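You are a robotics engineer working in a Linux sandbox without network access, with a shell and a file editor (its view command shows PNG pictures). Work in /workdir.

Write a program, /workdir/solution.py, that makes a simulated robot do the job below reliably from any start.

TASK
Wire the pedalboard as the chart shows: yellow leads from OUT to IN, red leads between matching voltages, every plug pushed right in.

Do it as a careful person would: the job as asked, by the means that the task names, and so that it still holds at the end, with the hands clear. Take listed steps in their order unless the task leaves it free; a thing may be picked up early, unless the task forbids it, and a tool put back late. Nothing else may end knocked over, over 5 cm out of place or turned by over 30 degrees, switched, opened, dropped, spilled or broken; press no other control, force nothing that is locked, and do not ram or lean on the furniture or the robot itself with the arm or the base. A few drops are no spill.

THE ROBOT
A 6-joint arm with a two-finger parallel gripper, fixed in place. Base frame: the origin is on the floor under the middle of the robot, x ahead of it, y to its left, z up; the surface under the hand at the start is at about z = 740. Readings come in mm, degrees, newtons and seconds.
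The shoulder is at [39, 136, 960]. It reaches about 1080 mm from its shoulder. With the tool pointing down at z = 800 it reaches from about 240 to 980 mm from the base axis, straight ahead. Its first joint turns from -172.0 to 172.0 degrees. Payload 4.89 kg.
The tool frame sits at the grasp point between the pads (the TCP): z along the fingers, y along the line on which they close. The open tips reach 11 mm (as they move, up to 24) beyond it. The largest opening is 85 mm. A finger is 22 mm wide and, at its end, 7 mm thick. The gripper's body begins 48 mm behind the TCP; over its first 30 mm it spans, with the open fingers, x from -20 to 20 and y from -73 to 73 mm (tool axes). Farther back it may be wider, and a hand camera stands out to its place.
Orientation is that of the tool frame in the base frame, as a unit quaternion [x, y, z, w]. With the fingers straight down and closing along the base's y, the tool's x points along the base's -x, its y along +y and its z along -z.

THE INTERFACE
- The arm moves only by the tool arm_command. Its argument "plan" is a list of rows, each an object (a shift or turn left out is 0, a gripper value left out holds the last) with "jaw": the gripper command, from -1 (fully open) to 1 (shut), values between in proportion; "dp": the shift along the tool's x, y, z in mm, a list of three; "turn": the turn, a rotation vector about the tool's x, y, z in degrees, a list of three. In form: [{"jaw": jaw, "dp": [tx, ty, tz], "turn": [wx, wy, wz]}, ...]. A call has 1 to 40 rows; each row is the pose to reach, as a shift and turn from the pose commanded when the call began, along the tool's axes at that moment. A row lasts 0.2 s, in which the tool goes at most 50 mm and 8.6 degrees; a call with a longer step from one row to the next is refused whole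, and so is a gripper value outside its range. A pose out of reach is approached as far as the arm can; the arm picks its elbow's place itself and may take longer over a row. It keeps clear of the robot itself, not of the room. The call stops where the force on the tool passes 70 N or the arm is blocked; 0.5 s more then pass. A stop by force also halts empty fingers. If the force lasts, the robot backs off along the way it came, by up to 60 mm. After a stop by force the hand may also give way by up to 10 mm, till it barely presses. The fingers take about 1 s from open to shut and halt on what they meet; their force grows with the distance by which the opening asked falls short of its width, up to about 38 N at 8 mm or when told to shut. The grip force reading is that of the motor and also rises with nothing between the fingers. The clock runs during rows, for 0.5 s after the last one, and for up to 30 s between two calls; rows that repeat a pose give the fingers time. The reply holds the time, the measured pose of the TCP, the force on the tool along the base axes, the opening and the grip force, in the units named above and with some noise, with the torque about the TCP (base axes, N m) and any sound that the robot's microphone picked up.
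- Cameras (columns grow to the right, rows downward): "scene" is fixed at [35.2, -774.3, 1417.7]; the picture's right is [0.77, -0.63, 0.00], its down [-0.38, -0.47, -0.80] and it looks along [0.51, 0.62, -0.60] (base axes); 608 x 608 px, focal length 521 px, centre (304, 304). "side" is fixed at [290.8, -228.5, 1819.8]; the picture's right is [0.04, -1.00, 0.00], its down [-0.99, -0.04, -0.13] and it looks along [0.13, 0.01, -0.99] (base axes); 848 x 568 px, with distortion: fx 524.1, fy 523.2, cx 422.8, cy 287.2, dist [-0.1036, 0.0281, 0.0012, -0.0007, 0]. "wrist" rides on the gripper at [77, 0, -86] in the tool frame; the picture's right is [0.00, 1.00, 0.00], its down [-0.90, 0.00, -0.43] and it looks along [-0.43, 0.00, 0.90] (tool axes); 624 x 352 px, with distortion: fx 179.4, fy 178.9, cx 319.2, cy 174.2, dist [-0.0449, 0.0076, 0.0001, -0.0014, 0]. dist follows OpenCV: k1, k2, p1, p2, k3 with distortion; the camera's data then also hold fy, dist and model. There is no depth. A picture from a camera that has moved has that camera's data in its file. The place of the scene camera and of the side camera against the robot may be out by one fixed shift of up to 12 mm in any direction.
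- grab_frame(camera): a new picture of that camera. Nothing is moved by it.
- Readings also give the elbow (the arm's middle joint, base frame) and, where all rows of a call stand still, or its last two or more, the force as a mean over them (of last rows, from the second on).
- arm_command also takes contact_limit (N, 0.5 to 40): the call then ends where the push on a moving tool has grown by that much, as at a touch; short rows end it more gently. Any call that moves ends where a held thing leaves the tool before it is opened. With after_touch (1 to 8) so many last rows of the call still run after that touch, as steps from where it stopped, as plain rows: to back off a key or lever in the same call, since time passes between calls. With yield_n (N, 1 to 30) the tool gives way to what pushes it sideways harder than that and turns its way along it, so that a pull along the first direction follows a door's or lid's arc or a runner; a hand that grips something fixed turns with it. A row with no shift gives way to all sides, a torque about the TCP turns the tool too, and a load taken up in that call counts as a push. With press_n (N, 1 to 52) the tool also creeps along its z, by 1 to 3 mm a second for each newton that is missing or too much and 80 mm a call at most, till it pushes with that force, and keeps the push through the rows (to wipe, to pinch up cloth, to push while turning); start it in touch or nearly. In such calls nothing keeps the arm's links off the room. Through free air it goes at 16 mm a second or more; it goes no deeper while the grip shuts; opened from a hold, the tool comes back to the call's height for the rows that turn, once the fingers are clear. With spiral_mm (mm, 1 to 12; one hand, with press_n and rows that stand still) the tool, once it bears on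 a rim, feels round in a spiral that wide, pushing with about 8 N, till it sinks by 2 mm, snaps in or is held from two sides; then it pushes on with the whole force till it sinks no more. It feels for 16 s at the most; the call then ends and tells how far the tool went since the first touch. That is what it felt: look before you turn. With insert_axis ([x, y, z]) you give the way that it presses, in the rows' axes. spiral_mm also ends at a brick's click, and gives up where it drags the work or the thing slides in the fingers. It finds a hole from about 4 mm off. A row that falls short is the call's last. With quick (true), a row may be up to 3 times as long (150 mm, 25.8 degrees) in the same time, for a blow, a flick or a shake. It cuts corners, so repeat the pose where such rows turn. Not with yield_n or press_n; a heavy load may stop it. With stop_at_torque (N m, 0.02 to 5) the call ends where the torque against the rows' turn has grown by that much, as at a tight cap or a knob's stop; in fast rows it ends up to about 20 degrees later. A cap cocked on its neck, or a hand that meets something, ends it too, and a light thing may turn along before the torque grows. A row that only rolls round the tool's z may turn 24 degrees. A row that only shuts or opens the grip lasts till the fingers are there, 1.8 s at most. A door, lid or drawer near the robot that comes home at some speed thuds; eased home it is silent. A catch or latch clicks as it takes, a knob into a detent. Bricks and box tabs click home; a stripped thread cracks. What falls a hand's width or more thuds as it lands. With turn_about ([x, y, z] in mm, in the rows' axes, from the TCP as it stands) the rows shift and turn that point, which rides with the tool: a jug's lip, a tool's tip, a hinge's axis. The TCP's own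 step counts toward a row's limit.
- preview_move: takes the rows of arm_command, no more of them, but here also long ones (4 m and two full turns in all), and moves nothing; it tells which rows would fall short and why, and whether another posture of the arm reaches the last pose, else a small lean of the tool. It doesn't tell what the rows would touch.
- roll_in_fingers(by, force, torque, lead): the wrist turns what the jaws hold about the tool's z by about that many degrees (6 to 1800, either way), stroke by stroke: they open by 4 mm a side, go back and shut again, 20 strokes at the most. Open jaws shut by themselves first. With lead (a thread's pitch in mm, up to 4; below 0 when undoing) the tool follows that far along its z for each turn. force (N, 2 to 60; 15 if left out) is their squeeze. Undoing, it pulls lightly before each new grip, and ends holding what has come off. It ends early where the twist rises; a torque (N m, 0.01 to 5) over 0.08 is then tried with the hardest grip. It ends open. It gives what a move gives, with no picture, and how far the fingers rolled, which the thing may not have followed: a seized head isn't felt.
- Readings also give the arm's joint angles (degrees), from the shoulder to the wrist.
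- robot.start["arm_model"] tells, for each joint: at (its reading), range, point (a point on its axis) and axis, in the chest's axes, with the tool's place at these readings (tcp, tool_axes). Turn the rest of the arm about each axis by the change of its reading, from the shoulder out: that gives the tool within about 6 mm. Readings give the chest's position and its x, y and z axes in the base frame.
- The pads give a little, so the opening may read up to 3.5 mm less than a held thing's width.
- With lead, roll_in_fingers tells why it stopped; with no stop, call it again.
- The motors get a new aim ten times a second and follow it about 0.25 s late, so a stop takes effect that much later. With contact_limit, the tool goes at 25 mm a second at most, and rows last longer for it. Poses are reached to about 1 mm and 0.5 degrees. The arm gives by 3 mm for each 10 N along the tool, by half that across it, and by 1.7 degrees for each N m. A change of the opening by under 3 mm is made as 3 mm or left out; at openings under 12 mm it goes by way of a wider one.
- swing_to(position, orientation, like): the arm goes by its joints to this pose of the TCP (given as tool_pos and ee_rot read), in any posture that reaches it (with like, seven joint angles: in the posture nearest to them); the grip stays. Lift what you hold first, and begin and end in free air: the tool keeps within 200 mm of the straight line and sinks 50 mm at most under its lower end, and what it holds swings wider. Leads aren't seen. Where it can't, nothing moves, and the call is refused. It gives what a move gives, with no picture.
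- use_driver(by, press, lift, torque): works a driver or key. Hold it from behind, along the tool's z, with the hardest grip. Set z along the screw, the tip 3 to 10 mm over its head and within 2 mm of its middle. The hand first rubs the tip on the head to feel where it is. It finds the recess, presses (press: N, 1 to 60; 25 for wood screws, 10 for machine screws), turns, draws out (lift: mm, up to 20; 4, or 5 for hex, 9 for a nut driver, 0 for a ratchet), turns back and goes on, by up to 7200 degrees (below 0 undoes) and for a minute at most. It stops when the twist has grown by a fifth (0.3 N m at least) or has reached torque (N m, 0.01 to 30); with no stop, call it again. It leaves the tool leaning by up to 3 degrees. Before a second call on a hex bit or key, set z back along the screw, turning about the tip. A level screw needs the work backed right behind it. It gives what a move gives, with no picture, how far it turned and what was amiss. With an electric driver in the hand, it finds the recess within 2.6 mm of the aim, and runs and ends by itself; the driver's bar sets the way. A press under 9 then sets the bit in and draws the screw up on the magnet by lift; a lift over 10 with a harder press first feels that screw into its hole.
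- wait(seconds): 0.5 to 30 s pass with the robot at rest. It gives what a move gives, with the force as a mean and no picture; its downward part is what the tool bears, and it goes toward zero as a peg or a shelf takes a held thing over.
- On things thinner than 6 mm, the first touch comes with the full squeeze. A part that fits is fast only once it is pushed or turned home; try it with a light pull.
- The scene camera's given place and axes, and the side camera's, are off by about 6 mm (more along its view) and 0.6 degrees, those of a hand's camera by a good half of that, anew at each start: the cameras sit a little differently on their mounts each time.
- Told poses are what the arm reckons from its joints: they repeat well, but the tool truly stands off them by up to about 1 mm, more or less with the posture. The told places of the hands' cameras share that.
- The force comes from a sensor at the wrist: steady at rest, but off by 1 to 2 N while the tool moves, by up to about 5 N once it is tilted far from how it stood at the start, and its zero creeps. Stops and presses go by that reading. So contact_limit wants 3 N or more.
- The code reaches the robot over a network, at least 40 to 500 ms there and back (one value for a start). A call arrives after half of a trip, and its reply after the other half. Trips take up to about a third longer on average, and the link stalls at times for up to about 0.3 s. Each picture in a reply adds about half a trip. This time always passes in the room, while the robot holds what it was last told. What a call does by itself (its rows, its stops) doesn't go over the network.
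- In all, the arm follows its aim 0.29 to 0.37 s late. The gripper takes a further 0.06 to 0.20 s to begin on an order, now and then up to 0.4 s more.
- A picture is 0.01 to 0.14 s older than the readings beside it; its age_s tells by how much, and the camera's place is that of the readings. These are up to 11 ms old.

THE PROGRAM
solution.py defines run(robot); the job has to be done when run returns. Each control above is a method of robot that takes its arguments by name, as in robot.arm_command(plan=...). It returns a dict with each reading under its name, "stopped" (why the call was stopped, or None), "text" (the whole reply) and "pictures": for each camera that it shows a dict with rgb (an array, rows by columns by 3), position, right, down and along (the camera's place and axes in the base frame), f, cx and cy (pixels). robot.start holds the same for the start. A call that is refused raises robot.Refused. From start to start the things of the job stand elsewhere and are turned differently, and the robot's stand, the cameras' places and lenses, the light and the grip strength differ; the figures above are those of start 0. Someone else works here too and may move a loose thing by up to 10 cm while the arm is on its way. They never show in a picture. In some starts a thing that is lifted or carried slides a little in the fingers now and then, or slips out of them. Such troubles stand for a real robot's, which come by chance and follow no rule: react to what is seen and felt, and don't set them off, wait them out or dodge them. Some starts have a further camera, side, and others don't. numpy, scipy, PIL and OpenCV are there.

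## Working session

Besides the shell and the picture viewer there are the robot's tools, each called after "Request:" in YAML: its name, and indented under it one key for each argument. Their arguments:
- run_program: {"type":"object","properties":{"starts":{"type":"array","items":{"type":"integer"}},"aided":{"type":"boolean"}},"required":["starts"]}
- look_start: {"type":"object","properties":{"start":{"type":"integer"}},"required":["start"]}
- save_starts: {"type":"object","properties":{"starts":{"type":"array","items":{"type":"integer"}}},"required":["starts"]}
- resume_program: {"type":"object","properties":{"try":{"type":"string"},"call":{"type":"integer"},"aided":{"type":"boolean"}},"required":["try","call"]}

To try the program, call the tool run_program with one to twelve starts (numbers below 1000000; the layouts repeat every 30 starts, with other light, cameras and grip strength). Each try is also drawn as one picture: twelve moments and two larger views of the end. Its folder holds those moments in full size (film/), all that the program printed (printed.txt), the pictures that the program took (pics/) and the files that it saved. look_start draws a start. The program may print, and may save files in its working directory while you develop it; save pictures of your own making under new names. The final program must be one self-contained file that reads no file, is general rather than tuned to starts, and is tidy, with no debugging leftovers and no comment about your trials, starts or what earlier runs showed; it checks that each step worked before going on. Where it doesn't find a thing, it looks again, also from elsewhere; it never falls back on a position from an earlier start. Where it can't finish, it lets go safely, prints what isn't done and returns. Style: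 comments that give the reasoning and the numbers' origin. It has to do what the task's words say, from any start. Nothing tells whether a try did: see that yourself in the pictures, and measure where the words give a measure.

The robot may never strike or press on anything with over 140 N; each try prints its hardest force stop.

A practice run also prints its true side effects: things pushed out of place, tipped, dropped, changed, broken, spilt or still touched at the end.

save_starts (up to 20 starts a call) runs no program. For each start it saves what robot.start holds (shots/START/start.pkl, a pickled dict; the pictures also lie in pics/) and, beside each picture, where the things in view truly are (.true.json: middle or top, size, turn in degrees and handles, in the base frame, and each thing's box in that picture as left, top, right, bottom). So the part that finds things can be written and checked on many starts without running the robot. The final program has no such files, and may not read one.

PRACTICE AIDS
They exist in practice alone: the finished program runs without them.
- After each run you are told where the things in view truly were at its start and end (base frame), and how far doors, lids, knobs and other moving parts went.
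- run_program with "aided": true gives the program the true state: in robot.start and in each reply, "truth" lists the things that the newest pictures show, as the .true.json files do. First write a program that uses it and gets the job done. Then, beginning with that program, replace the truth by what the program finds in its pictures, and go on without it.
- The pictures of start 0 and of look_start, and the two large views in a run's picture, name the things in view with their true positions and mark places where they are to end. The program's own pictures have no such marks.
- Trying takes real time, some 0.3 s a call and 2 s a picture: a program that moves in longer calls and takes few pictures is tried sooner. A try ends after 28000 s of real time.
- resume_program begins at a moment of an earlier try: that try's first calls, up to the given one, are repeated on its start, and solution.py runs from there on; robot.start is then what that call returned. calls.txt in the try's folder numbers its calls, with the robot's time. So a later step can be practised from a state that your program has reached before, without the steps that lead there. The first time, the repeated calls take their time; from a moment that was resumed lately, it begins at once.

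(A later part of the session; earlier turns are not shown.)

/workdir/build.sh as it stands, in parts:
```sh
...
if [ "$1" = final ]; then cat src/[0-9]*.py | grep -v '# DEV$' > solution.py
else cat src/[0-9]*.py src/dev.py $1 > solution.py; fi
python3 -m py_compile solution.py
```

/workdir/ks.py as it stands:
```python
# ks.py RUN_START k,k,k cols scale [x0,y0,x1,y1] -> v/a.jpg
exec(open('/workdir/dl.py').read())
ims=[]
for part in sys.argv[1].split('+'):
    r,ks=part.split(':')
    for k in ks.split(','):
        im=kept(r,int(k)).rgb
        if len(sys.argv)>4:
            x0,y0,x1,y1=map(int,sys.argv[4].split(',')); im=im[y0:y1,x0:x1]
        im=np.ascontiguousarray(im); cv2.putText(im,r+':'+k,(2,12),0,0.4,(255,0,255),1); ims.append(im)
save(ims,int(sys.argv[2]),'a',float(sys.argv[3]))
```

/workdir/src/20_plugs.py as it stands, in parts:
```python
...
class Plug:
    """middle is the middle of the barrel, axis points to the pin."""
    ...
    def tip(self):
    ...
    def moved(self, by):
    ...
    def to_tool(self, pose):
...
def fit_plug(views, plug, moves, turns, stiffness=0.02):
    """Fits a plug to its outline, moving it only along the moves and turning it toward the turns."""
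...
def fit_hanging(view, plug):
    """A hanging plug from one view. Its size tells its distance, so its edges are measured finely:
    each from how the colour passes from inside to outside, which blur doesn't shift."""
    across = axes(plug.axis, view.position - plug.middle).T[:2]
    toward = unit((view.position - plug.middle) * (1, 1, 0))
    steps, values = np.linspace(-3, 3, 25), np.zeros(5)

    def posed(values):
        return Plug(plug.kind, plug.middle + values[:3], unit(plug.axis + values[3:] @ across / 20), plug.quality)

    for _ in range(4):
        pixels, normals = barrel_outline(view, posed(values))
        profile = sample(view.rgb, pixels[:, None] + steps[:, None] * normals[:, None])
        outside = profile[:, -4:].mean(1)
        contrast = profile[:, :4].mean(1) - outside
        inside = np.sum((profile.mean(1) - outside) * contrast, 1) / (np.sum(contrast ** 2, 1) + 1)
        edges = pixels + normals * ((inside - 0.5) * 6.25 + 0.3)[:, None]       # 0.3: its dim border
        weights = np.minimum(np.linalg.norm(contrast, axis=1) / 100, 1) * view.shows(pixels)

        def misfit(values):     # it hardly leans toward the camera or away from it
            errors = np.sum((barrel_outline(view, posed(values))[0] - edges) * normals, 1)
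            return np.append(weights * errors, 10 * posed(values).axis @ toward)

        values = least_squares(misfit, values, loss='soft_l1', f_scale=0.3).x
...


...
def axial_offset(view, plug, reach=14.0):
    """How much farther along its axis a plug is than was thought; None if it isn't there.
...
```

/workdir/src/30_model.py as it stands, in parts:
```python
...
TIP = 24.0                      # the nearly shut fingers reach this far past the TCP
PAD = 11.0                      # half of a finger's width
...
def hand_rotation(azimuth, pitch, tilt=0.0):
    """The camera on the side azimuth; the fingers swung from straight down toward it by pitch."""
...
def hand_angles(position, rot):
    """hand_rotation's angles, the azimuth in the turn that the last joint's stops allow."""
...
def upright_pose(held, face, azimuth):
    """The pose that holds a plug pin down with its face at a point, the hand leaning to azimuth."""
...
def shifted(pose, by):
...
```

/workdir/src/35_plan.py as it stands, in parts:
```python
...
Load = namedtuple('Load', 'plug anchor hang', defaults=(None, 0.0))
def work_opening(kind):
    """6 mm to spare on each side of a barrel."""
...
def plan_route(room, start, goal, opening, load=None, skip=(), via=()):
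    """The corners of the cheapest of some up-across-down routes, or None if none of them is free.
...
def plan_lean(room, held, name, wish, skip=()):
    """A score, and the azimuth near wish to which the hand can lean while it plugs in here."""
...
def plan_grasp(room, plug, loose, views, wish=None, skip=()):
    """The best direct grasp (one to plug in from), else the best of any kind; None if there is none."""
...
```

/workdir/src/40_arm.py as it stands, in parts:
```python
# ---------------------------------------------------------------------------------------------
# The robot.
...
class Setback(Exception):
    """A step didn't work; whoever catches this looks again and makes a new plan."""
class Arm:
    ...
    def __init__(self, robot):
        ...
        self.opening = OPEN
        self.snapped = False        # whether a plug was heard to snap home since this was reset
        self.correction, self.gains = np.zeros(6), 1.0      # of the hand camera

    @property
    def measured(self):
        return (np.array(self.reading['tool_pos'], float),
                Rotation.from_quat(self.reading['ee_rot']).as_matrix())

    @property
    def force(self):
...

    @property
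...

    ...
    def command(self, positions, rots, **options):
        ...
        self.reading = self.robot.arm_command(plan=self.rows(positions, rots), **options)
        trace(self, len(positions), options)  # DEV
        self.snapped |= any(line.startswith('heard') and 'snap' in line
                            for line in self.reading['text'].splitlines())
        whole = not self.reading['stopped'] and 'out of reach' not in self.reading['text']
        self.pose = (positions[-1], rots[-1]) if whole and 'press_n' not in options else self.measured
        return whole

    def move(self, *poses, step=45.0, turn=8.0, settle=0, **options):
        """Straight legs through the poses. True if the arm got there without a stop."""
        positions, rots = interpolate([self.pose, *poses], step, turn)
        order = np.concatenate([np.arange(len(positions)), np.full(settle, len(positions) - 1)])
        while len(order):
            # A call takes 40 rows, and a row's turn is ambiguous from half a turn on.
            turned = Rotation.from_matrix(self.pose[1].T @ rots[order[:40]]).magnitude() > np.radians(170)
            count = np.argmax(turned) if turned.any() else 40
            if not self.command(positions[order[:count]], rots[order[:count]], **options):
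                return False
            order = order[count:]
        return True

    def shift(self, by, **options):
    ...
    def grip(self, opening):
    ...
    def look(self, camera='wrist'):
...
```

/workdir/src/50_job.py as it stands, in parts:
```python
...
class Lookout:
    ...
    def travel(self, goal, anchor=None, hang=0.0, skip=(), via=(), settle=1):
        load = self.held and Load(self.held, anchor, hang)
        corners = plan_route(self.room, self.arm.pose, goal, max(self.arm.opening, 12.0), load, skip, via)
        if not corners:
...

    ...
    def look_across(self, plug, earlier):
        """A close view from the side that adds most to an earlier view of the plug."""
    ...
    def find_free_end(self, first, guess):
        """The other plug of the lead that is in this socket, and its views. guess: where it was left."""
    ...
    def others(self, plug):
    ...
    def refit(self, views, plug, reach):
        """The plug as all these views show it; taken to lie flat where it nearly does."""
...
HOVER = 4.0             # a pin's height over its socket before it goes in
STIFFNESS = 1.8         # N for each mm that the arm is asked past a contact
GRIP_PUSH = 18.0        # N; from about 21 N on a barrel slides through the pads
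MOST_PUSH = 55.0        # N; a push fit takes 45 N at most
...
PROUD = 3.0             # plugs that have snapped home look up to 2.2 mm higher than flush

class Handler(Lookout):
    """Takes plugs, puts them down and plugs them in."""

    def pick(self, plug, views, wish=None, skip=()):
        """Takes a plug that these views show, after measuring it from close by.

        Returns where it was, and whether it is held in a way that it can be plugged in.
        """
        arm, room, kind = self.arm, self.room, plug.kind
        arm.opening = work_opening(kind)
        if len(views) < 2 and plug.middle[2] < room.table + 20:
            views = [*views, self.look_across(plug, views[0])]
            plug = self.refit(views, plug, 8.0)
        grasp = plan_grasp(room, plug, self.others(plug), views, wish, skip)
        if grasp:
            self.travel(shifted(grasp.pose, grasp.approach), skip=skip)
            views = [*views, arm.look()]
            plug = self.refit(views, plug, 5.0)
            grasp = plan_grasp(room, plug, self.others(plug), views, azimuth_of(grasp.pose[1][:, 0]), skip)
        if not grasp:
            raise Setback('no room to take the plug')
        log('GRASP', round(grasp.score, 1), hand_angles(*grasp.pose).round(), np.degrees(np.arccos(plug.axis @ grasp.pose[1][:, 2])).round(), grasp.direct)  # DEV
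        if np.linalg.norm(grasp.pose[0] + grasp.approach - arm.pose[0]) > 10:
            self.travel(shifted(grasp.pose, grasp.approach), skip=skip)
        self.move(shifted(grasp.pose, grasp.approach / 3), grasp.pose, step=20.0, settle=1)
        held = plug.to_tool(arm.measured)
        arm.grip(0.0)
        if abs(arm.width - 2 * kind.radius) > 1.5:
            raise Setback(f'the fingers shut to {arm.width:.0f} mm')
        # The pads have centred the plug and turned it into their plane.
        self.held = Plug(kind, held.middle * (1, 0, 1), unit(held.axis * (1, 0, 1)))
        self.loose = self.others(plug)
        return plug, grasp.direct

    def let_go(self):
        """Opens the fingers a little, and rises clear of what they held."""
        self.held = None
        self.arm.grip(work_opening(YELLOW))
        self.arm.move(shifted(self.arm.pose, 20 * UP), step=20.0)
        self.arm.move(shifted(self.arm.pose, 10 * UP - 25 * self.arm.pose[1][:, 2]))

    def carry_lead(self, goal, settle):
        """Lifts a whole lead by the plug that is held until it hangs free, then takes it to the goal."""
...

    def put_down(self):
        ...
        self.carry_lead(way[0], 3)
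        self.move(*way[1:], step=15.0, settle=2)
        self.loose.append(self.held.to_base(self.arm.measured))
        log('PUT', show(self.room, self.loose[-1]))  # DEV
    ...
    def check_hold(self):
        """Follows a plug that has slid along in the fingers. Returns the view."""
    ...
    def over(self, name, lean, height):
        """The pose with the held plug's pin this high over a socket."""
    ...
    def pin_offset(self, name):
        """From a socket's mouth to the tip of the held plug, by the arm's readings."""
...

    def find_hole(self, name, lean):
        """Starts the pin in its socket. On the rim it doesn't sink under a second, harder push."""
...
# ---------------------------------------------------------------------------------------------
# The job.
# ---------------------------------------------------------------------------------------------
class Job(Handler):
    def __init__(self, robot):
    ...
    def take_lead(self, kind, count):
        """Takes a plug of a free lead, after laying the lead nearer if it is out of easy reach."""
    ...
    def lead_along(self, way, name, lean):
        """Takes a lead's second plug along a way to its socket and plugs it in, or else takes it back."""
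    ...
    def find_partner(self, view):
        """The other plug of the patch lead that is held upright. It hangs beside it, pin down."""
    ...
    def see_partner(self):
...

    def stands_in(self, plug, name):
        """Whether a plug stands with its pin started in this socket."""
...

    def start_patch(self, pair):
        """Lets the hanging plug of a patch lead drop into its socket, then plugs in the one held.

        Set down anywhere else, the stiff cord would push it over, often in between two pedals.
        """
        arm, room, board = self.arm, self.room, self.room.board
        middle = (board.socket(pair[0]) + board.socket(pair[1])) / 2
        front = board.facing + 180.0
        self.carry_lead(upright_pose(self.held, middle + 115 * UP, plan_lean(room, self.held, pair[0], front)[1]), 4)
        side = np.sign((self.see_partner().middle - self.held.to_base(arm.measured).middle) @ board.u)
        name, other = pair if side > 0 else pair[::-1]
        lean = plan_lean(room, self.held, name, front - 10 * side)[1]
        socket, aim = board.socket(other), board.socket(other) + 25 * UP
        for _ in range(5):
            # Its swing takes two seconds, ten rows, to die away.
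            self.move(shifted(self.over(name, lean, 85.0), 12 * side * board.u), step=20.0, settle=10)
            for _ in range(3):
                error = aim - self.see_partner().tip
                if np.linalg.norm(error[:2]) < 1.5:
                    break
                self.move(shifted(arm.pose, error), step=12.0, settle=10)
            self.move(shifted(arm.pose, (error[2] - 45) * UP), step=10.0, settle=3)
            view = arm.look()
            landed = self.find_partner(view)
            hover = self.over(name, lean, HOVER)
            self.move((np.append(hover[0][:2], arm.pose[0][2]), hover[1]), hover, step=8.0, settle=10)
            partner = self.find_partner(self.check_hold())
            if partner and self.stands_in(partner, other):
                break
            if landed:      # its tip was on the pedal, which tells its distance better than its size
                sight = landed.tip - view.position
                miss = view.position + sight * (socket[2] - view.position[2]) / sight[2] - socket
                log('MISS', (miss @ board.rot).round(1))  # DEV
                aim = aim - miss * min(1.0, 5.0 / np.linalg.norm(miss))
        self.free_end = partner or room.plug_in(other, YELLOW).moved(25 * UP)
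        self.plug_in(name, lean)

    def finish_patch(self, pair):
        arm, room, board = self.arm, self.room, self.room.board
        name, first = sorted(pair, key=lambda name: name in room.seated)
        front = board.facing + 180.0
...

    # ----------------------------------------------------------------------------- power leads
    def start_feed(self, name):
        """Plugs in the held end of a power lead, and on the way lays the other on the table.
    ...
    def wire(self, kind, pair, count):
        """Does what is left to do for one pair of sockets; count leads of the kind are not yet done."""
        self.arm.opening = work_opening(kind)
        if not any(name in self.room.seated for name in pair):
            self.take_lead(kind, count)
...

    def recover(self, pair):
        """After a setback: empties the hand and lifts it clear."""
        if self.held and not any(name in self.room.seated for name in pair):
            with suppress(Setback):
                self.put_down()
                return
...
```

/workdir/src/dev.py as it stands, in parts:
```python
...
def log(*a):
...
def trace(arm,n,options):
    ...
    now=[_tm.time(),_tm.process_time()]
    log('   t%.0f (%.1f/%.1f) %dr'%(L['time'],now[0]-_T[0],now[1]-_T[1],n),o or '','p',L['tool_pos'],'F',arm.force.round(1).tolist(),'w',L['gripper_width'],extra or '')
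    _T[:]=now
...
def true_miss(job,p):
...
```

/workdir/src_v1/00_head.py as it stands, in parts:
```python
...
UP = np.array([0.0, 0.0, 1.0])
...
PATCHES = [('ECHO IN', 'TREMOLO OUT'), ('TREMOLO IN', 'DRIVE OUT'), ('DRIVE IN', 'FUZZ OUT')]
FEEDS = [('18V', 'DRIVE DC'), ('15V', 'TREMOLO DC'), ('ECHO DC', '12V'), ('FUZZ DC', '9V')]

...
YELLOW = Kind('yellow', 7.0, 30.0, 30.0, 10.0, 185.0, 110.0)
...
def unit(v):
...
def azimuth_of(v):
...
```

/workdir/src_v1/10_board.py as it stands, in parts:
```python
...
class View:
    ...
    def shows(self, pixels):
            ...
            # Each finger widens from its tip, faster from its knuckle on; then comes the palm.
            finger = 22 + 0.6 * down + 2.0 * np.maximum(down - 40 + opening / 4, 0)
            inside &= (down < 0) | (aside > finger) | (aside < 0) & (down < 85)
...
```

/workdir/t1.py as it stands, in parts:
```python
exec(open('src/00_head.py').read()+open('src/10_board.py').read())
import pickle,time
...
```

```bash
cd /workdir; cp -r src src_v2; python3 - <<'E'
import re
def sub(f,a,b,n=1):
    s=open(f).read(); assert s.count(a)>=1,(f,a); open(f,'w').write(s.replace(a,b,n))
def between(f,a,b,new):
    s=open(f).read(); i=s.index(a); j=s.index(b,i); open(f,'w').write(s[:i]+new+s[j:])
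sub('src/00_head.py',"('FUZZ DC', '9V')]","('9V', 'FUZZ DC')]")
sub('src/10_board.py',"finger = 22 + 0.6 * down + 2.0 * np.maximum(down - 40 + opening / 4, 0)","finger = 14 + (0.3 + opening / 400) * down + 2.2 * np.maximum(down - 40 + opening / 12, 0)")
sub('src/20_plugs.py',"* 6.25 + 0.3)[:, None]       # 0.3: its dim border","* 6.25 + 0.18)[:, None]      # 0.18: its dim border")
f='src/40_arm.py'
sub(f,"""        self.snapped = False ""","""        self.astray = False         # whether the robot's commanded pose may be off ours
        self.tare = np.zeros(3)     # the force reading with nothing touched
        self.snapped = False """)
sub(f,"""    @property
    def width(self):""","""    @property
    def load(self):
        return self.force - self.tare

    @property
    def width(self):""")
between(f,"        trace(self, len","    def move(",'''        self.snapped |= any(line.startswith('heard') and 'snap' in line
                            for line in self.reading['text'].splitlines())
        whole = not self.reading['stopped'] and 'out of reach' not in self.reading['text']
        self.pose = positions[-1], rots[-1]
        if not whole or 'press_n' in options:
            self.pose, self.astray = self.measured, True
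        trace(self, len(positions), options)  # DEV
        return whole

    def resync(self):
        """In free air. A reading under load is off the commanded pose, and rows count from that."""
        if self.astray:
            self.shift(np.zeros(3), settle=2)
            log('RESYNC', (self.measured[0] - self.pose[0]).round(1))  # DEV
            self.pose, self.astray = self.measured, False

''')
sub('src/dev.py',"'w',L['gripper_width'],extra or '')","'w',L['gripper_width'],'e%.1f/%.2f'%(np.linalg.norm(arm.measured[0]-arm.pose[0]),np.degrees(Rotation.from_matrix(arm.measured[1].T@arm.pose[1]).magnitude())),extra or '')")
f='src/50_job.py'
sub(f,"""        load = self.held and Load(self.held, anchor, hang)
""","""        self.arm.resync()
        load = self.held and Load(self.held, anchor, hang)
""")
between(f,"class Handler(Lookout):","    def carry_lead(",'''class Handler(Lookout):
    """Takes plugs, puts them down and plugs them in."""

    def __init__(self, robot):
        super().__init__(robot)
        self.started = set()        # sockets in which a plug was left standing, not yet right in

    def ease_to(self, pose):
        """The last few mm to a pose close to something hard. At speed a touch would be a blow."""
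        if not self.arm.move(pose, step=5.0, settle=1, contact_limit=8.0):
            if np.linalg.norm(self.arm.measured[0] - pose[0]) > 3.0:
                raise Setback('something is in the way')

    def pick(self, plug, views, wish=None, skip=()):
        """Takes a plug that these views show, after measuring it from close by.

        Returns where it was, and whether it is held in a way that it can be plugged in.
        """
        arm, room = self.arm, self.room
        arm.opening = work_opening(plug.kind)
        if len(views) < 2 and plug.middle[2] < room.table + 20:
            views = [*views, self.look_across(plug, views[0])]
            plug = self.refit(views, plug, 8.0)
        grasp = plan_grasp(room, plug, self.others(plug), views, wish, skip)
        if grasp:
            self.travel(shifted(grasp.pose, grasp.approach), skip=skip)
            views = [*views, arm.look()]
            plug = self.refit(views, plug, 5.0)
            grasp = plan_grasp(room, plug, self.others(plug), views, azimuth_of(grasp.pose[1][:, 0]), skip)
        if not grasp:
            raise Setback('no room to take the plug')
        self.shut_on(plug, grasp, skip)
        self.loose = self.others(plug)
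        return plug, grasp.direct

    def shut_on(self, plug, grasp, skip):
        arm, kind = self.arm, plug.kind
        log('GRASP', round(grasp.score, 1), hand_angles(*grasp.pose).round(), np.degrees(np.arccos(plug.axis @ grasp.pose[1][:, 2])).round(), grasp.direct, true_miss(self, plug))  # DEV
        if np.linalg.norm(grasp.pose[0] + grasp.approach - arm.pose[0]) > 10:
            self.travel(shifted(grasp.pose, grasp.approach), skip=skip)
        self.move(shifted(grasp.pose, grasp.approach / 3), step=20.0)
        self.ease_to(grasp.pose)
        held, arm.tare = plug.to_tool(arm.measured), arm.force
        arm.grip(0.0)
        if abs(arm.width - 2 * kind.radius) > 1.5:
            raise Setback(f'the fingers shut to {arm.width:.0f} mm')
        # The pads have centred the plug and turned it into their plane.
        self.held = Plug(kind, held.middle * (1, 0, 1), unit(held.axis * (1, 0, 1)))

    def let_go(self):
        """Opens the fingers a little, and rises clear of what they held."""
        self.held = None
        self.arm.grip(work_opening(YELLOW))
        self.arm.move(shifted(self.arm.pose, 20 * UP), step=20.0)
        self.arm.move(shifted(self.arm.pose, 10 * UP - 25 * self.arm.pose[1][:, 2]))

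''')
sub(f,"""        self.move(*way[1:], step=15.0, settle=2)
        self.loose.append""","""        self.move(way[1], step=15.0)
        self.ease_to(way[2])
        self.loose.append""")
between(f,"    def find_hole(","# ------------------------------------------------------------------------------------------"+"---\n# The job.",'''    def standing_in(self, view, name, kind):
        """The plug that stands upright in this socket, right in or not, if the view shows one."""
        plug = self.room.plug_in(name, kind)
        offset = axial_offset(view, plug, kind.pin + 4)
        if offset is None:
            log('STANDING none')  # DEV
            return None
        plug = plug.moved(offset * plug.axis)
        across = unit(np.cross(UP, view.position - plug.middle))[None]
        fitted = fit_plug([view], plug, across, across)
        log('STANDING', name, offset, ((fitted.tip - plug.tip) @ across[0]).round(1), round(fitted.quality, 2), true_miss(self, plug))  # DEV
        if offset > 0.12 * kind.pin - kind.pin and np.linalg.norm(fitted.tip - plug.tip) < 3:
            return plug
        return None

    def find_hole(self, name, lean):
        """Starts the pin in its socket. On the rim it doesn't sink under a second, harder push."""
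        arm = self.arm
        arm.tare, arm.snapped = arm.force, False
        self.move(self.over(name, lean, -3.0), step=8.0, settle=1)
        first = self.pin_offset(name)[2]
        self.move(self.over(name, lean, -7.0), step=8.0, settle=1)
        rim = self.pin_offset(name)[2]
        log('PROBE', round(first, 1), round(rim, 1), arm.load.round(1))  # DEV
        if first - rim > 0.6:
            return
        self.move(self.over(name, lean, rim + 1.0))
        arm.shift(np.zeros(3), settle=4, press_n=10, spiral_mm=7, insert_axis=(-UP @ arm.pose[1]).tolist())
        offset = self.pin_offset(name)
        log('SPIRAL', offset.round(1))  # DEV
        if offset[2] > rim - 3.0 and np.linalg.norm(offset[:2]) > 3.0:
            self.move(shifted(arm.pose, 4 * HOVER * UP))
            arm.resync()
            raise Setback(f'the pin did not find {name}')

    def push_down(self, most, longest):
        """Pushes in steps of at most longest, until the plug snaps home or bears the most force."""
        arm, start = self.arm, self.arm.measured[0][2]
        for _ in range(30):
            missing = (GRIP_PUSH if arm.snapped else most) - arm.load[2]
            if missing < 3 or start - arm.measured[0][2] > YELLOW.pin:
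                break
            # A side load jams the pin, so the hand gives way to it: the arm takes 7 N for a mm.
            step = arm.load * (1, 1, 0) / 7 - min(missing / STIFFNESS + 1, longest) * UP
            self.move(shifted(arm.pose, step), settle=2)
            log('PUSH', round(start - arm.measured[0][2], 1), arm.load.round(1), arm.snapped)  # DEV
        self.move(shifted(arm.pose, max(arm.load[2], 0.0) / STIFFNESS * UP), settle=1)

    def push_in(self, name):
        """Pushes in the held plug, whose pin is started in this socket, and lets go."""
        arm, kind = self.arm, self.held.kind
        self.push_down(GRIP_PUSH, 8.0)
        if not arm.snapped:
            self.check_hold()
            if self.pin_offset(name)[2] > -2.0:
                self.move(shifted(arm.pose, 4 * HOVER * UP))
                raise Setback(f'the plug does not enter {name}')
        self.held = None
        self.started.add(name)
        arm.grip(2 * kind.radius + 8)
        arm.resync()
        self.confirm(name, kind)

    def plug_in(self, name, lean):
        """From over a socket: puts the held plug right in and lets go."""
        self.find_hole(name, lean)
        self.push_in(name)

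    def push_standing(self, name, kind):
        """Pushes in a plug that was left standing in this socket, if it is still there."""
        arm, room, skip = self.arm, self.room, (name,)
        arm.opening = work_opening(kind)
        plug = room.plug_in(name, kind).moved(0.75 * kind.pin * UP)
        grasp = plan_grasp(room, plug, [], [], room.board.facing + 180.0, skip)
        if not grasp:
            raise Setback(f'no room to take the plug in {name}')
        self.travel(shifted(grasp.pose, grasp.approach), skip=skip)
        standing = self.standing_in(arm.look(), name, kind)
        if not standing:
            self.started.remove(name)
            return
        self.shut_on(standing, grasp._replace(pose=shifted(grasp.pose, standing.middle - plug.middle)), skip)
        arm.snapped = False
        self.push_in(name)

    def confirm(self, name, kind):
        """With the open fingers round a plug that was pushed in: sees that it is right in."""
        arm, home, rot = self.arm, self.room.plug_in(name, kind), self.arm.pose[1]
        # With the pads beside the boot, the camera sees all of the barrel.
        beside_boot = (home.tail - 2 * UP - rot @ (PAD, 0, TIP), rot)
        for attempt in range(4):
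            self.move(beside_boot, step=20.0, turn=5.0, settle=1)
            plug = self.standing_in(arm.look(), name, kind)
            if plug:
                right_in = (plug.middle - home.middle)[2] < PROUD and (arm.snapped or attempt > 0)
            else:       # a cord may hide it
                right_in = arm.snapped
            if right_in or not plug or attempt == 3:
                break
            self.press_home(plug)
        self.move(shifted(arm.pose, 10 * UP - 45 * rot[:, 2]))
        if not right_in:
            raise Setback(f'the plug is not home in {name}')
        self.started.remove(name)
        self.room.seated[name] = kind

    def press_home(self, plug):
        """Shut on the boot, the fingers bear on the barrel's shoulder, and can push with any force.

        They lean just enough for the cord to pass the palm, with their lower corners on the axis.
        """
        arm, opening = self.arm, self.arm.opening
        rot = hand_rotation(hand_angles(*arm.pose)[0], -20.0)
        shoulder = plug.tail - plug.kind.boot * UP
        self.move((shoulder + 3 * UP - rot @ (PAD - 1, 0, TIP), rot), step=10.0, turn=5.0, settle=2)
        arm.tare, arm.snapped = arm.force, False
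        arm.grip(0.0)
        log('PRESS', arm.width)  # DEV
        if 4.5 < arm.width < 10:        # on the boot, not on the cord or the barrel
            self.push_down(MOST_PUSH, 4.0)
        arm.grip(opening)


''')
between(f,"    def stands_in(","    # ----------------------------------------------------------------------------- power",'''    def start_patch(self, pair):
        """Lets the hanging plug of a patch lead drop into its socket, then plugs in the one held.

        Set down anywhere else, the stiff cord would push it over, often in between two pedals.
        """
        arm, room, board = self.arm, self.room, self.room.board
        middle = (board.socket(pair[0]) + board.socket(pair[1])) / 2
        front = board.facing + 180.0
        self.carry_lead(upright_pose(self.held, middle + 115 * UP, plan_lean(room, self.held, pair[0], front)[1]), 4)
        partner = self.see_partner().to_tool(arm.measured)
        side = np.sign(arm.measured[1] @ partner.middle @ board.u)
        name, other = pair if side > 0 else pair[::-1]
        lean = plan_lean(room, self.held, name, front - 10 * side)[1]
        socket, aim = board.socket(other), board.socket(other) + 15 * UP
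        for _ in range(8):
            rot = self.over(name, lean, 0.0)[1]
            above = (aim - rot @ partner.tip, rot)
            # Its swing takes two seconds, ten rows, to die away.
            self.move(shifted(above, 15 * UP), above, step=15.0, settle=10)
            for _ in range(4):
                partner = self.see_partner()
                error, partner = aim - partner.tip, partner.to_tool(arm.measured)
                if np.linalg.norm(error[:2]) < 1.3:
                    break
                self.move(shifted(arm.pose, error), step=12.0, settle=10)
            self.move(shifted(arm.pose, (error[2] - 35) * UP), step=10.0, settle=3)
            view = arm.look()
            landed = self.find_partner(view)
            hover = self.over(name, lean, HOVER)
            self.move((np.append(hover[0][:2], arm.pose[0][2]), hover[1]), hover, step=8.0, settle=10)
            if self.standing_in(self.check_hold(), other, YELLOW):
                self.started.add(other)
                self.plug_in(name, lean)
                return
            if landed:      # its tip was on the pedal, which tells its distance better than its size
                sight = landed.tip - view.position
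                miss = view.position + sight * (socket[2] - view.position[2]) / sight[2] - socket
                log('MISS', (miss @ board.rot).round(1))  # DEV
                aim = aim - miss * min(0.8, 4.0 / np.linalg.norm(miss))
            self.move(shifted(arm.pose, 75 * UP), step=15.0)
        raise Setback(f'the hanging plug did not drop into {other}')

    def finish_patch(self, first, name):
        """For a second plug that has not stayed in its jack."""
        arm, room, board = self.arm, self.room, self.room.board
        front = board.facing + 180.0
        plug, views = self.find_free_end(first, room.plug_in(name, YELLOW).moved(20 * UP))
        plug, direct = self.pick(plug, views, front, (name,))
        lean = plan_lean(room, self.held, name, front, (name,))[1]
        lifted = shifted(arm.pose, max(board.origin[2] + 2 * HOVER - plug.tip[2], 5.0) * UP)
        corners = plan_route(room, lifted, self.over(name, lean, HOVER), 14.0,
                             Load(self.held, room.plug_in(first, YELLOW).tail), (name,))
        if not direct or not corners:
            raise Setback('no way from the free end to its socket')
        self.lead_along([arm.pose, lifted, *corners], name, lean)

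''')
between(f,"        self.arm.opening = work_opening(kind)\n        if not any(name in self.room.seated","    def recover(",'''        seated = self.room.seated
        self.arm.opening = work_opening(kind)
        if not any(name in seated or name in self.started for name in pair):
            self.take_lead(kind, count)
            if kind is YELLOW:
                self.start_patch(pair)
            else:
                self.start_feed(pair[0])
        for name in pair:
            if name in self.started:
                self.push_standing(name, kind)
        first, second = sorted(pair, key=lambda name: name not in seated)
        if first not in seated:
            raise Setback('the lead has come out again')
        if second not in seated:
            (self.finish_patch if kind is YELLOW else self.finish_feed)(first, second)

''')
sub(f,"""        if self.held and not any(name in self.room.seated for name in pair):
            with suppress(Setback):""","""        if self.held and not any(name in self.room.seated for name in pair):
            self.started -= set(pair)
            with suppress(Setback):""")
sub(f,"for _ in range(4):\n                    try:","for _ in range(TRIES):\n                    try:")
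sub(f,"class Job(Handler):","TRIES = 2\n\n\nclass Job(Handler):")
E
./build.sh d_none.py
```

```text
(no output)
```

Request:
run_program:
  starts: [0,2,13,25]
  aided: true

```text
start 0: the program ran to its end; ended at 847 s after 410 calls; force stops 0; side effects: none; picture: runs/019_start0/film.png
truly, at the start (base frame, mm): yellow patch lead middle [476.0, -523.0, 744.0]; yellow patch plug middle [455.0, -442.0, 747.0], turned 20.0 degrees; yellow patch plug middle [497.0, -442.0, 747.0], turned 163.0 degrees; yellow patch lead middle [595.0, -546.0, 744.0]; yellow patch plug middle [546.0, -479.0, 747.0], turned 41.0 degrees; yellow patch plug middle [585.0, -463.0, 747.0], turned -176.0 degrees; yellow patch lead middle [654.0, -468.0, 744.0]; yellow patch plug middle [663.0, -386.0, 747.0], turned -1.0 degrees; yellow patch plug middle [702.0, -401.0, 747.0], turned 142.0 degrees; red power lead middle [350.0, 242.0, 742.0]; red power plug middle [368.0, 147.0, 746.0], turned -160.0 degrees; red power plug middle [406.0, 164.0, 746.0], turned -159.0 degrees; red power lead middle [429.0, 192.0, 742.0]; red power plug middle [431.0, 95.0, 746.0], turned 20.0 degrees; red power plug middle [471.0, 107.0, 746.0], turned -169.0 degrees; red power lead middle [601.0, 236.0, 742.0]
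truly, at the end (base frame, mm): yellow patch lead middle [518.0, -61.0, 865.0]; yellow patch plug middle [533.0, -76.0, 812.0], turned 12.0 degrees; yellow patch plug middle [532.0, -31.0, 811.0], turned 5.0 degrees; yellow patch lead middle [527.0, -159.0, 874.0]; yellow patch plug middle [536.0, -182.0, 812.0], turned 12.0 degrees; yellow patch plug middle [535.0, -136.0, 811.0], turned 7.0 degrees; yellow patch lead middle [538.0, -268.0, 891.0]; yellow patch plug middle [538.0, -287.0, 811.0], turned 10.0 degrees; yellow patch plug middle [537.0, -242.0, 812.0], turned 6.0 degrees; red power lead middle [350.0, 242.0, 742.0]; red power plug middle [368.0, 147.0, 746.0], turned -160.0 degrees; red power plug middle [406.0, 164.0, 746.0], turned -159.0 degrees; red power lead middle [594.0, -83.0, 865.0]; red power plug middle [613.0, -187.0, 820.0], turned -131.0 degrees; red power plug middle [531.0, -2.0, 819.0], turned -172.0 degrees; red power lead middle [656.0, -198.0, 778.0]
15V the plug does not enter TREMOLO DC
15V the plug does not enter TREMOLO DC
9V the plug is not home in 9V
9V the lead has come out again
11 in

start 2: the program ran to its end; ended at 879 s after 441 calls; force stops 0; side effects: none; picture: runs/019_start2/film.png
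truly, at the start (base frame, mm): yellow patch lead middle [574.0, -564.0, 744.0]; yellow patch plug middle [578.0, -481.0, 747.0], turned 2.0 degrees; yellow patch plug middle [618.0, -494.0, 747.0], turned 145.0 degrees; yellow patch lead middle [693.0, -537.0, 744.0]; yellow patch plug middle [663.0, -459.0, 747.0], turned 27.0 degrees; yellow patch plug middle [705.0, -454.0, 747.0], turned 170.0 degrees; yellow patch lead middle [811.0, -560.0, 744.0]; yellow patch plug middle [761.0, -494.0, 747.0], turned 42.0 degrees; yellow patch plug middle [800.0, -478.0, 747.0], turned -175.0 degrees; red power lead middle [562.0, 164.0, 742.0]; red power plug middle [529.0, 73.0, 746.0], turned 5.0 degrees; red power plug middle [571.0, 68.0, 746.0], turned 159.0 degrees; red power lead middle [676.0, 233.0, 744.0]; red power plug middle [622.0, 154.0, 746.0], turned 152.0 degrees; red power plug middle [656.0, 138.0, 746.0], turned 158.0 degrees; red power lead middle [721.0, 205.0, 742.0]
truly, at the end (base frame, mm): yellow patch lead middle [738.0, -48.0, 871.0]; yellow patch plug middle [742.0, -73.0, 811.0], turned -4.0 degrees; yellow patch plug middle [740.0, -28.0, 811.0], turned -6.0 degrees; yellow patch lead middle [734.0, -151.0, 859.0]; yellow patch plug middle [746.0, -179.0, 811.0], turned 11.0 degrees; yellow patch plug middle [744.0, -133.0, 811.0], turned 8.0 degrees; yellow patch lead middle [743.0, -267.0, 871.0]; yellow patch plug middle [750.0, -284.0, 811.0], turned 11.0 degrees; yellow patch plug middle [748.0, -239.0, 811.0], turned 8.0 degrees; red power lead middle [794.0, -82.0, 875.0]; red power plug middle [823.0, -182.0, 819.0], turned -134.0 degrees; red power plug middle [739.0, 2.0, 819.0], turned -173.0 degrees; red power lead middle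 [803.0, -64.0, 864.0]; red power plug middle [743.0, -103.0, 819.0], turned 147.0 degrees; red power plug middle [821.0, -123.0, 819.0], turned -92.0 degrees; red power lead middle [753.0, -107.0, 861.0]
14 in

start 13: the program ran to its end; ended at 1246 s after 543 calls; force stops 0; side effects: none; picture: runs/019_start13/film.png
truly, at the start (base frame, mm): yellow patch lead middle [585.0, -593.0, 745.0]; yellow patch plug middle [531.0, -530.0, 747.0], turned 28.0 degrees; yellow patch plug middle [566.0, -513.0, 747.0], turned 2.0 degrees; yellow patch lead middle [633.0, -584.0, 747.0]; yellow patch plug middle [636.0, -502.0, 747.0], turned -17.0 degrees; yellow patch plug middle [676.0, -512.0, 747.0], turned -26.0 degrees; yellow patch lead middle [735.0, -584.0, 744.0]; yellow patch plug middle [721.0, -502.0, 747.0], turned 15.0 degrees; yellow patch plug middle [763.0, -505.0, 747.0], turned 158.0 degrees; red power lead middle [503.0, 212.0, 742.0]; red power plug middle [467.0, 122.0, 746.0], turned 3.0 degrees; red power plug middle [509.0, 115.0, 746.0], turned 157.0 degrees; red power lead middle [566.0, 171.0, 742.0]; red power plug middle [567.0, 74.0, 746.0], turned 25.0 degrees; red power plug middle [608.0, 84.0, 746.0], turned 179.0 degrees; red power lead middle [665.0, 188.0, 742.0]
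truly, at the end (base frame, mm): yellow patch lead middle [677.0, -276.0, 866.0]; yellow patch plug middle [655.0, -316.0, 811.0], turned -6.0 degrees; yellow patch plug middle [653.0, -271.0, 811.0], turned 6.0 degrees; yellow patch lead middle [647.0, -83.0, 876.0]; yellow patch plug middle [644.0, -105.0, 811.0], turned 20.0 degrees; yellow patch plug middle [641.0, -60.0, 811.0], turned 15.0 degrees; yellow patch lead middle [641.0, -187.0, 872.0]; yellow patch plug middle [649.0, -211.0, 811.0], turned 9.0 degrees; yellow patch plug middle [647.0, -165.0, 812.0], turned 5.0 degrees; red power lead middle [676.0, -336.0, 834.0]; red power plug middle [657.0, -346.0, 820.0], turned -53.0 degrees; red power plug middle [730.0, -274.0, 820.0], turned 99.0 degrees; red power lead middle [701.0, -113.0, 871.0]; red power plug middle [727.0, -213.0, 820.0], turned -129.0 degrees; red power plug middle [640.0, -30.0, 819.0], turned -179.0 degrees; red power lead middle [705.0, -94.0, 859.0]
DRIVE IN the plug sits askew in the fingers
9V a move ended early (stopped in row 40: the force on the tool changed by as much as was asked; the commanded pose now lies on the row's line, as far along as the tool got)
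14 in

start 25: the program ran to its end; ended at 846 s after 460 calls; force stops 0; side effects: none; picture: runs/019_start25/film.png
truly, at the start (base frame, mm): yellow patch lead middle [576.0, -375.0, 744.0]; yellow patch plug middle [520.0, -314.0, 747.0], turned 48.0 degrees; yellow patch plug middle [557.0, -295.0, 747.0], turned -169.0 degrees; yellow patch lead middle [641.0, -381.0, 744.0]; yellow patch plug middle [638.0, -298.0, 747.0], turned 8.0 degrees; yellow patch plug middle [679.0, -307.0, 747.0], turned 151.0 degrees; yellow patch lead middle [802.0, -382.0, 744.0]; yellow patch plug middle [756.0, -313.0, 747.0], turned 39.0 degrees; yellow patch plug middle [796.0, -300.0, 747.0], turned -178.0 degrees; red power lead middle [500.0, 353.0, 742.0]; red power plug middle [461.0, 265.0, 746.0], turned 1.0 degrees; red power plug middle [502.0, 256.0, 746.0], turned 155.0 degrees; red power lead middle [593.0, 379.0, 742.0]; red power plug middle [584.0, 283.0, 746.0], turned 19.0 degrees; red power plug middle [625.0, 288.0, 746.0], turned 173.0 degrees; red power lead middle [679.0, 407.0, 742.0]
truly, at the end (base frame, mm): yellow patch lead middle [677.0, 103.0, 873.0]; yellow patch plug middle [681.0, 82.0, 811.0], turned 9.0 degrees; yellow patch plug middle [681.0, 127.0, 811.0], turned 4.0 degrees; yellow patch lead middle [649.0, -1.0, 857.0]; yellow patch plug middle [678.0, -24.0, 811.0], turned -7.0 degrees; yellow patch plug middle [679.0, 22.0, 811.0], turned -5.0 degrees; yellow patch lead middle [681.0, -106.0, 891.0]; yellow patch plug middle [677.0, -129.0, 811.0], turned 9.0 degrees; yellow patch plug middle [677.0, -84.0, 811.0], turned 4.0 degrees; red power lead middle [736.0, 73.0, 874.0]; red power plug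 middle [755.0, -32.0, 819.0], turned -137.0 degrees; red power plug middle [682.0, 157.0, 819.0], turned 180.0 degrees; red power lead middle [744.0, 87.0, 862.0]; red power plug middle [680.0, 52.0, 819.0], turned 155.0 degrees; red power plug middle [757.0, 28.0, 819.0], turned -101.0 degrees; red power lead middle [689.0, 50.0, 857.0]
9V the free end of the lead in 9V was not found
9V the free end of the lead in 9V was not found
13 in
```

```bash
cd /workdir; cp -r src src_v3; python3 lg.py 19_0 50 200 | grep -v "SCAN\|BOARD\|HOLD 0\|HOLD -0\|FIT\|PARTNER" | cut -c1-140 | head -90
```

```text
k51 c190 GRASP 10.1 [281.  54.  -0.] 36.0 True
k51 c193 LAY (-280 223 -59.5 az53 el0 q1.00)
k52 c198 PROBE -2.3 -4.5 [-0.2  0.8  6.6]
k52 c199 PUSH 5.0 [-1.1  0.9 12.2] True
k52 c200 PUSH 5.4 [ 0.   1.6 23.5] True
k53 c204 STANDING 18V -1.625 0.0 1.03
k56 c211 GRASP 8.3 [58. 42.  0.] 48.0 True
   c212 t358 2r  p [721.1, 131.0, 780.5] F [-1.1, 2.0, 1.5] w 23.5 e0.5/0.34 ['the forearm leant on something, up to 5 N']
   c213 t360 5r {'contact_limit': 8.0} p [721.0, 131.2, 765.7] F [-0.4, 1.5, 0.8] w 23.5 e0.7/0.34 ['the forearm leant on something, up to 7
   c214 t361 2r  p [720.9, 131.2, 765.7] F [-0.2, 1.5, 1.0] w 11.5 e0.7/0.34 ['the forearm leant on something, up to 7 N']
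   c215 t382 40r {'contact_limit': 7.0} p [600.1, -89.8, 1047.5] F [-0.1, 0.8, 0.0] w 11.5 e1.0/0.28 ['the forearm leant on something, up to
k57 c220 PROBE -1.7 -3.9 [-1.4  1.2  8.2]
k57 c221 PUSH 5.2 [ 0.1  0.5 10.2] True
k57 c222 PUSH 6.0 [-0.1  1.2 24.2] True
k58 c226 STANDING DRIVE DC -2.375 -0.2 1.05
k62 c235 GRASP 10.1 [258.  54.  -0.] 36.0 True
k62 c238 LAY (-220 223 -59.5 az53 el0 q1.00)
k63 c243 PROBE -1.6 -3.7 [-1.   1.8  9.3]
k63 c244 PUSH 3.0 [ 0.4  1.  14.1] False
k63 c245 PUSH 5.8 [-1.4  0.1 16.4] True
k64 c249 STANDING 15V -0.625 0.1 1.02
k67 c256 GRASP 8.3 [64. 42.  0.] 48.0 True
k68 c265 PROBE -0.8 -3.0 [-0.4 -0.4 10.3]
k68 c266 PUSH 2.2 [-0.   0.8 20.3] False
k69 c274 SETBACK (15V, TREMOLO DC) the plug does not enter TREMOLO DC
k73 c284 GRASP 7.3 [39. 35.  0.] 55.0 True
k74 c291 HOLD 1.375
k74 c293 PROBE -1.2 -3.1 [ 1.7 -0.9 10.3]
k74 c294 PUSH 2.2 [-1.3  1.1 18.8] False
k75 c302 SETBACK (15V, TREMOLO DC) the plug does not enter TREMOLO DC
k79 c313 GRASP 10.1 [287.  54.  -0.] 36.0 True err [ 0.2 -0.6 -0.3] at [-274.  -49.  -59.] tilt 90
k79 c316 LAY (-390 62 -59.5 az75 el0 q1.00)
k80 c321 PROBE -1.4 -3.0 [ 1.5 -2.4  8.9]
k80 c322 PUSH 2.3 [-1.4 -0.3 18.4] False
k82 c327 STANDING ECHO DC -5.875 0.3 1.0 err [ 0.3 -1.3 -0.9] at [-159.    1.   20.] tilt 1
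k82 c329 PRESS 6.7
k82 c330 PUSH 0.0 [-1.4  1.  10. ] False
k82 c331 PUSH 0.5 [-1.   1.3 17.7] False
k82 c332 PUSH 5.1 [ 2.1  0.8 17.6] True
k83 c336 STANDING ECHO DC -0.625 -0.0 1.03 err [ 0.3 -1.3 -0.2] at [-159.    1.   14.] tilt 2
k86 c343 GRASP 10.1 [79. 54.  0.] 36.0 True err [-0.1 -1.2 -0.3] at [-366.  104.  -59.] tilt 90
k87 c352 PROBE -1.3 -3.1 [-0.3  1.3  9.5]
k87 c353 PUSH 1.7 [-1.6  2.7 18. ] False
k89 c358 STANDING 12V -6.625 0.2 1.0 err [ 1.1 -1.2 -0.2] at [29. 78. 20.] tilt 3
k89 c360 PRESS 6.7
k89 c361 PUSH 0.1 [-1.3  1.6  9.4] False
k89 c362 PUSH 1.3 [-1.7  2.2 15.7] False
k89 c363 PUSH 5.5 [-0.4  1.2 14.8] True
k89 c364 PUSH 5.8 [-1.2 -1.  21.3] True
k90 c368 STANDING 12V -0.875 -0.2 1.0 err [ 1.  -0.2 -0.9] at [29. 77. 15.] tilt 4
k94 c378 GRASP 7.3 [14. 35.  0.] 55.0 True
k94 c381 LAY (-100 223 -59.5 az53 el0 q1.00)
k95 c385 HOLD 4.125
k95 c387 PROBE -0.4 -0.5 [-1.8  1.6 15. ]
   c389 t822 5r {'press_n': 10, 'spiral_mm': 7} p [592.5, -285.0, 835.3] F [-1.0, 1.1, 9.5] w 11.5 e0.0/0.00 ['the tool went since the first
k95 c389 SPIRAL [ 3.1 -5.  -8.2]
k95 c390 PUSH 3.5 [-3.  -4.8 10.3] False
k95 c391 PUSH 7.1 [-5.2 -3.2 15.4] False
k96 c393 HOLD 5.375
k96 c395 RESYNC [ 0.2  0.2 -0.4]
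k97 c397 STANDING none
k97 c398 SETBACK (9V, FUZZ DC) the plug is not home in 9V
k99 c404 STANDING none
k99 c404 SETBACK (9V, FUZZ DC) the lead has come out again
```

View /workdir/runs/019_start2/film.png

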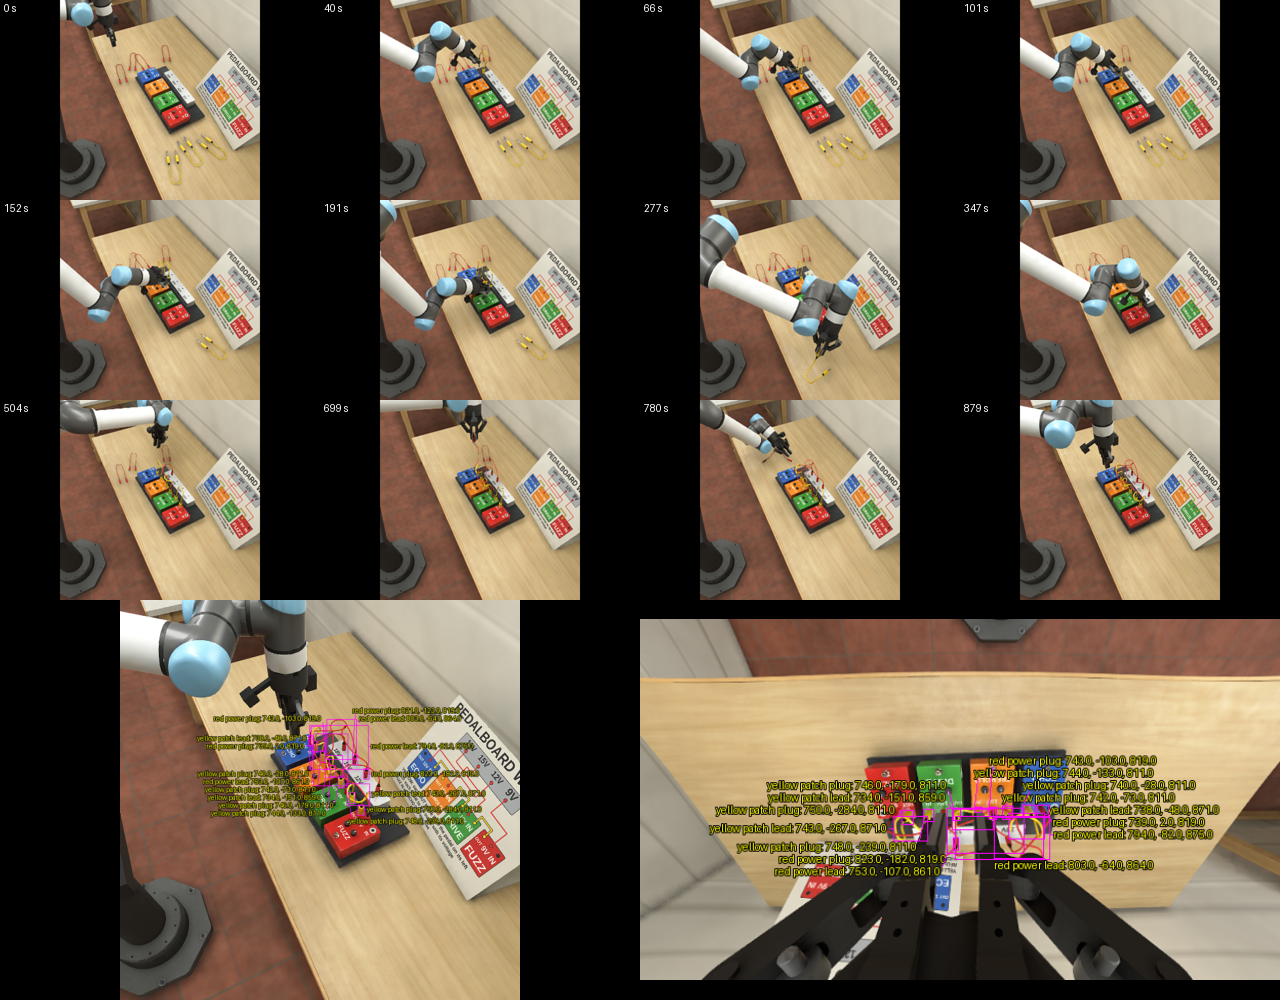

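```bash
cd /workdir; ls runs/019_start2/film | tr '\n' ' '; python3 lg.py 19_2 | tail -22 | cut -c1-140; python3 lg.py 19_0 93 99 -t | cut -c1-150; grep -h "leant" runs/019_start*/log.txt | sed 's/.*\[.the/the/' | cut -c1-60 | sort | uniq -c; python3 ks.py 19_0:54,55,56,91,92,94,95,96,97 3 0.9
```

```text
00_0s.png 01_40s.png 02_66s.png 03_101s.png 04_152s.png 05_191s.png 06_277s.png 07_347s.png 08_504s.png 09_699s.png 10_780s.png 11_879s.png k105 c385 GRASP 7.3 [69. 35.  0.] 125.0 False
k105 c391 PUT (-320 44 -58.8 az330 el0 q1.00)
k106 c396 SCAN red -302 87 [(-322 47 -59.5 az301 el0 q1.02)]
k107 c398 SCAN red -340 -40 [(-400 -113 -59.5 az205 el0 q1.02)]
k108 c400 FIT 2 (-323 47 -59.8 az303 el-2 q1.01)
k109 c402 FIT 3 (-322 47 -59.6 az302 el-1 q1.02)
k109 c402 GRASP 10.1 [304.  54.  -0.] 36.0 True
k109 c405 LAY (-100 223 -59.5 az53 el0 q1.00)
k110 c408 HOLD 0.625
k110 c410 PROBE -2.0 -4.0 [-0.1  1.   8.1]
k110 c411 PUSH 5.0 [ 2.1  0.  11.2] True
k110 c412 PUSH 5.3 [-1.3  2.5 22.2] True
k111 c416 STANDING 9V -0.625 -0.2 0.95
k112 c419 SCAN red -100 223 [(-112 227 -59.5 az58 el0 q1.01)]
k113 c421 FIT 2 (-112 227 -59.3 az58 el1 q1.02)
k114 c423 FIT 3 (-112 227 -59.4 az58 el0 q1.02)
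k114 c423 GRASP 8.3 [60. 42.  0.] 48.0 True
k115 c430 HOLD -0.125
k115 c432 PROBE -1.8 -4.0 [-1.1  0.4  6.5]
k115 c433 PUSH 5.0 [ 0.   2.  11.9] True
k115 c434 PUSH 5.4 [-0.1  3.1 20.8] True
k116 c438 STANDING FUZZ DC -0.625 -1.1 0.54
k93 c375 FIT 2 (-250 158 -61.1 az14 el1 q1.04)
   c376 t772 22r  p [672.4, 75.8, 816.4] F [0.5, 0.5, 0.2] w 24.1 e1.5/0.17
   c377 t776 15r  p [666.2, 78.1, 812.3] F [-1.1, 0.2, -0.8] w 24.1 e1.3/0.38
k94 c378 FIT 3 (-250 158 -61.0 az14 el1 q1.04)
k94 c378 GRASP 7.3 [14. 35.  0.] 55.0 True
   c379 t778 2r  p [666.9, 78.6, 782.3] F [-0.7, 0.3, -0.4] w 24.1 e1.4/0.33
   c380 t780 5r {'contact_limit': 8.0} p [666.7, 78.6, 767.0] F [-1.2, 0.0, -0.8] w 24.1 e1.2/0.38
   c381 t782 2r  p [666.7, 78.7, 767.1] F [-1.3, 0.2, -1.0] w 11.5 e1.3/0.25
k94 c381 LAY (-100 223 -59.5 az53 el0 q1.00)
   c382 t791 34r  p [733.7, 8.3, 1047.5] F [-4.1, -2.2, -5.3] w 12.0 e0.5/0.25
   c383 t795 14r  p [770.1, -32.0, 1038.7] F [-10.0, -3.2, -7.4] w 11.5 e3.2/0.71
   c384 t800 24r  p [590.6, -277.5, 845.1] F [0.2, 2.2, 2.4] w 11.5 e1.6/0.14
k95 c385 HOLD 4.125
   c386 t802 2r  p [590.8, -277.6, 843.8] F [-0.5, 2.5, 7.9] w 11.5 e2.8/0.50
   c387 t803 2r  p [590.7, -278.1, 843.5] F [-1.5, 3.8, 17.4] w 11.5 e6.2/0.87
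k95 c387 PROBE -0.4 -0.5 [-1.8  1.6 15. ]
   c388 t804 1r  p [590.5, -278.3, 845.6] F [-0.7, 2.4, 2.2] w 11.5 e1.0/0.22
   c389 t822 5r {'press_n': 10, 'spiral_mm': 7} p [592.5, -285.0, 835.3] F [-1.0, 1.1, 9.5] w 11.5 e0.0/0.00 ['the tool went since the first touch: [2
k95 c389 SPIRAL [ 3.1 -5.  -8.2]
   c390 t824 3r  p [591.9, -288.0, 831.8] F [-2.7, -2.6, 12.7] w 11.5 e4.6/0.47
k95 c390 PUSH 3.5 [-3.  -4.8 10.3] False
   c391 t825 3r  p [591.2, -288.2, 828.2] F [-4.9, -1.0, 17.8] w 11.5 e5.8/0.41
k95 c391 PUSH 7.1 [-5.2 -3.2 15.4] False
   c392 t826 2r  p [592.1, -285.6, 831.1] F [-0.1, 1.2, 1.7] w 11.5 e0.5/0.10
k96 c393 HOLD 5.375
   c394 t828 2r  p [592.1, -285.7, 831.1] F [-0.3, 1.2, 1.8] w 20.7 e0.5/0.10
   c395 t830 3r  p [592.1, -285.7, 831.1] F [-0.2, 1.2, 1.9] w 20.7 e0.5/0.10
k96 c395 RESYNC [ 0.2  0.2 -0.4]
   c396 t831 3r  p [592.0, -271.4, 861.9] F [-0.6, 1.0, 2.0] w 20.4 e0.5/0.11
k97 c397 STANDING none
   c398 t833 2r  p [582.1, -308.3, 896.8] F [-0.5, 1.6, 2.4] w 20.7 e0.8/0.11
k97 c398 SETBACK (9V, FUZZ DC) the plug is not home in 9V
   c400 t834 2r  p [582.3, -308.1, 896.6] F [-0.6, 1.7, 2.5] w 25.5 e0.7/0.11
   c401 t836 1r  p [581.9, -307.8, 916.7] F [-0.7, 2.0, 1.7] w 25.5 e0.6/0.11
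   c402 t837 1r  p [576.2, -327.8, 940.3] F [-0.3, 2.3, 1.5] w 25.5 e0.5/0.11
   c403 t839 5r  p [595.7, -303.1, 873.8] F [0.2, 1.6, 1.5] w 25.5 e0.6/0.25
k99 c404 STANDING none
k99 c404 SETBACK (9V, FUZZ DC) the lead has come out again
      4 the forearm leant on something, up to 5 N']
      1 the forearm leant on something, up to 6 N']
      4 the forearm leant on something, up to 7 N']
      1 the forearm leant on something, up to 9 N']
(951, 1686, 3)
```

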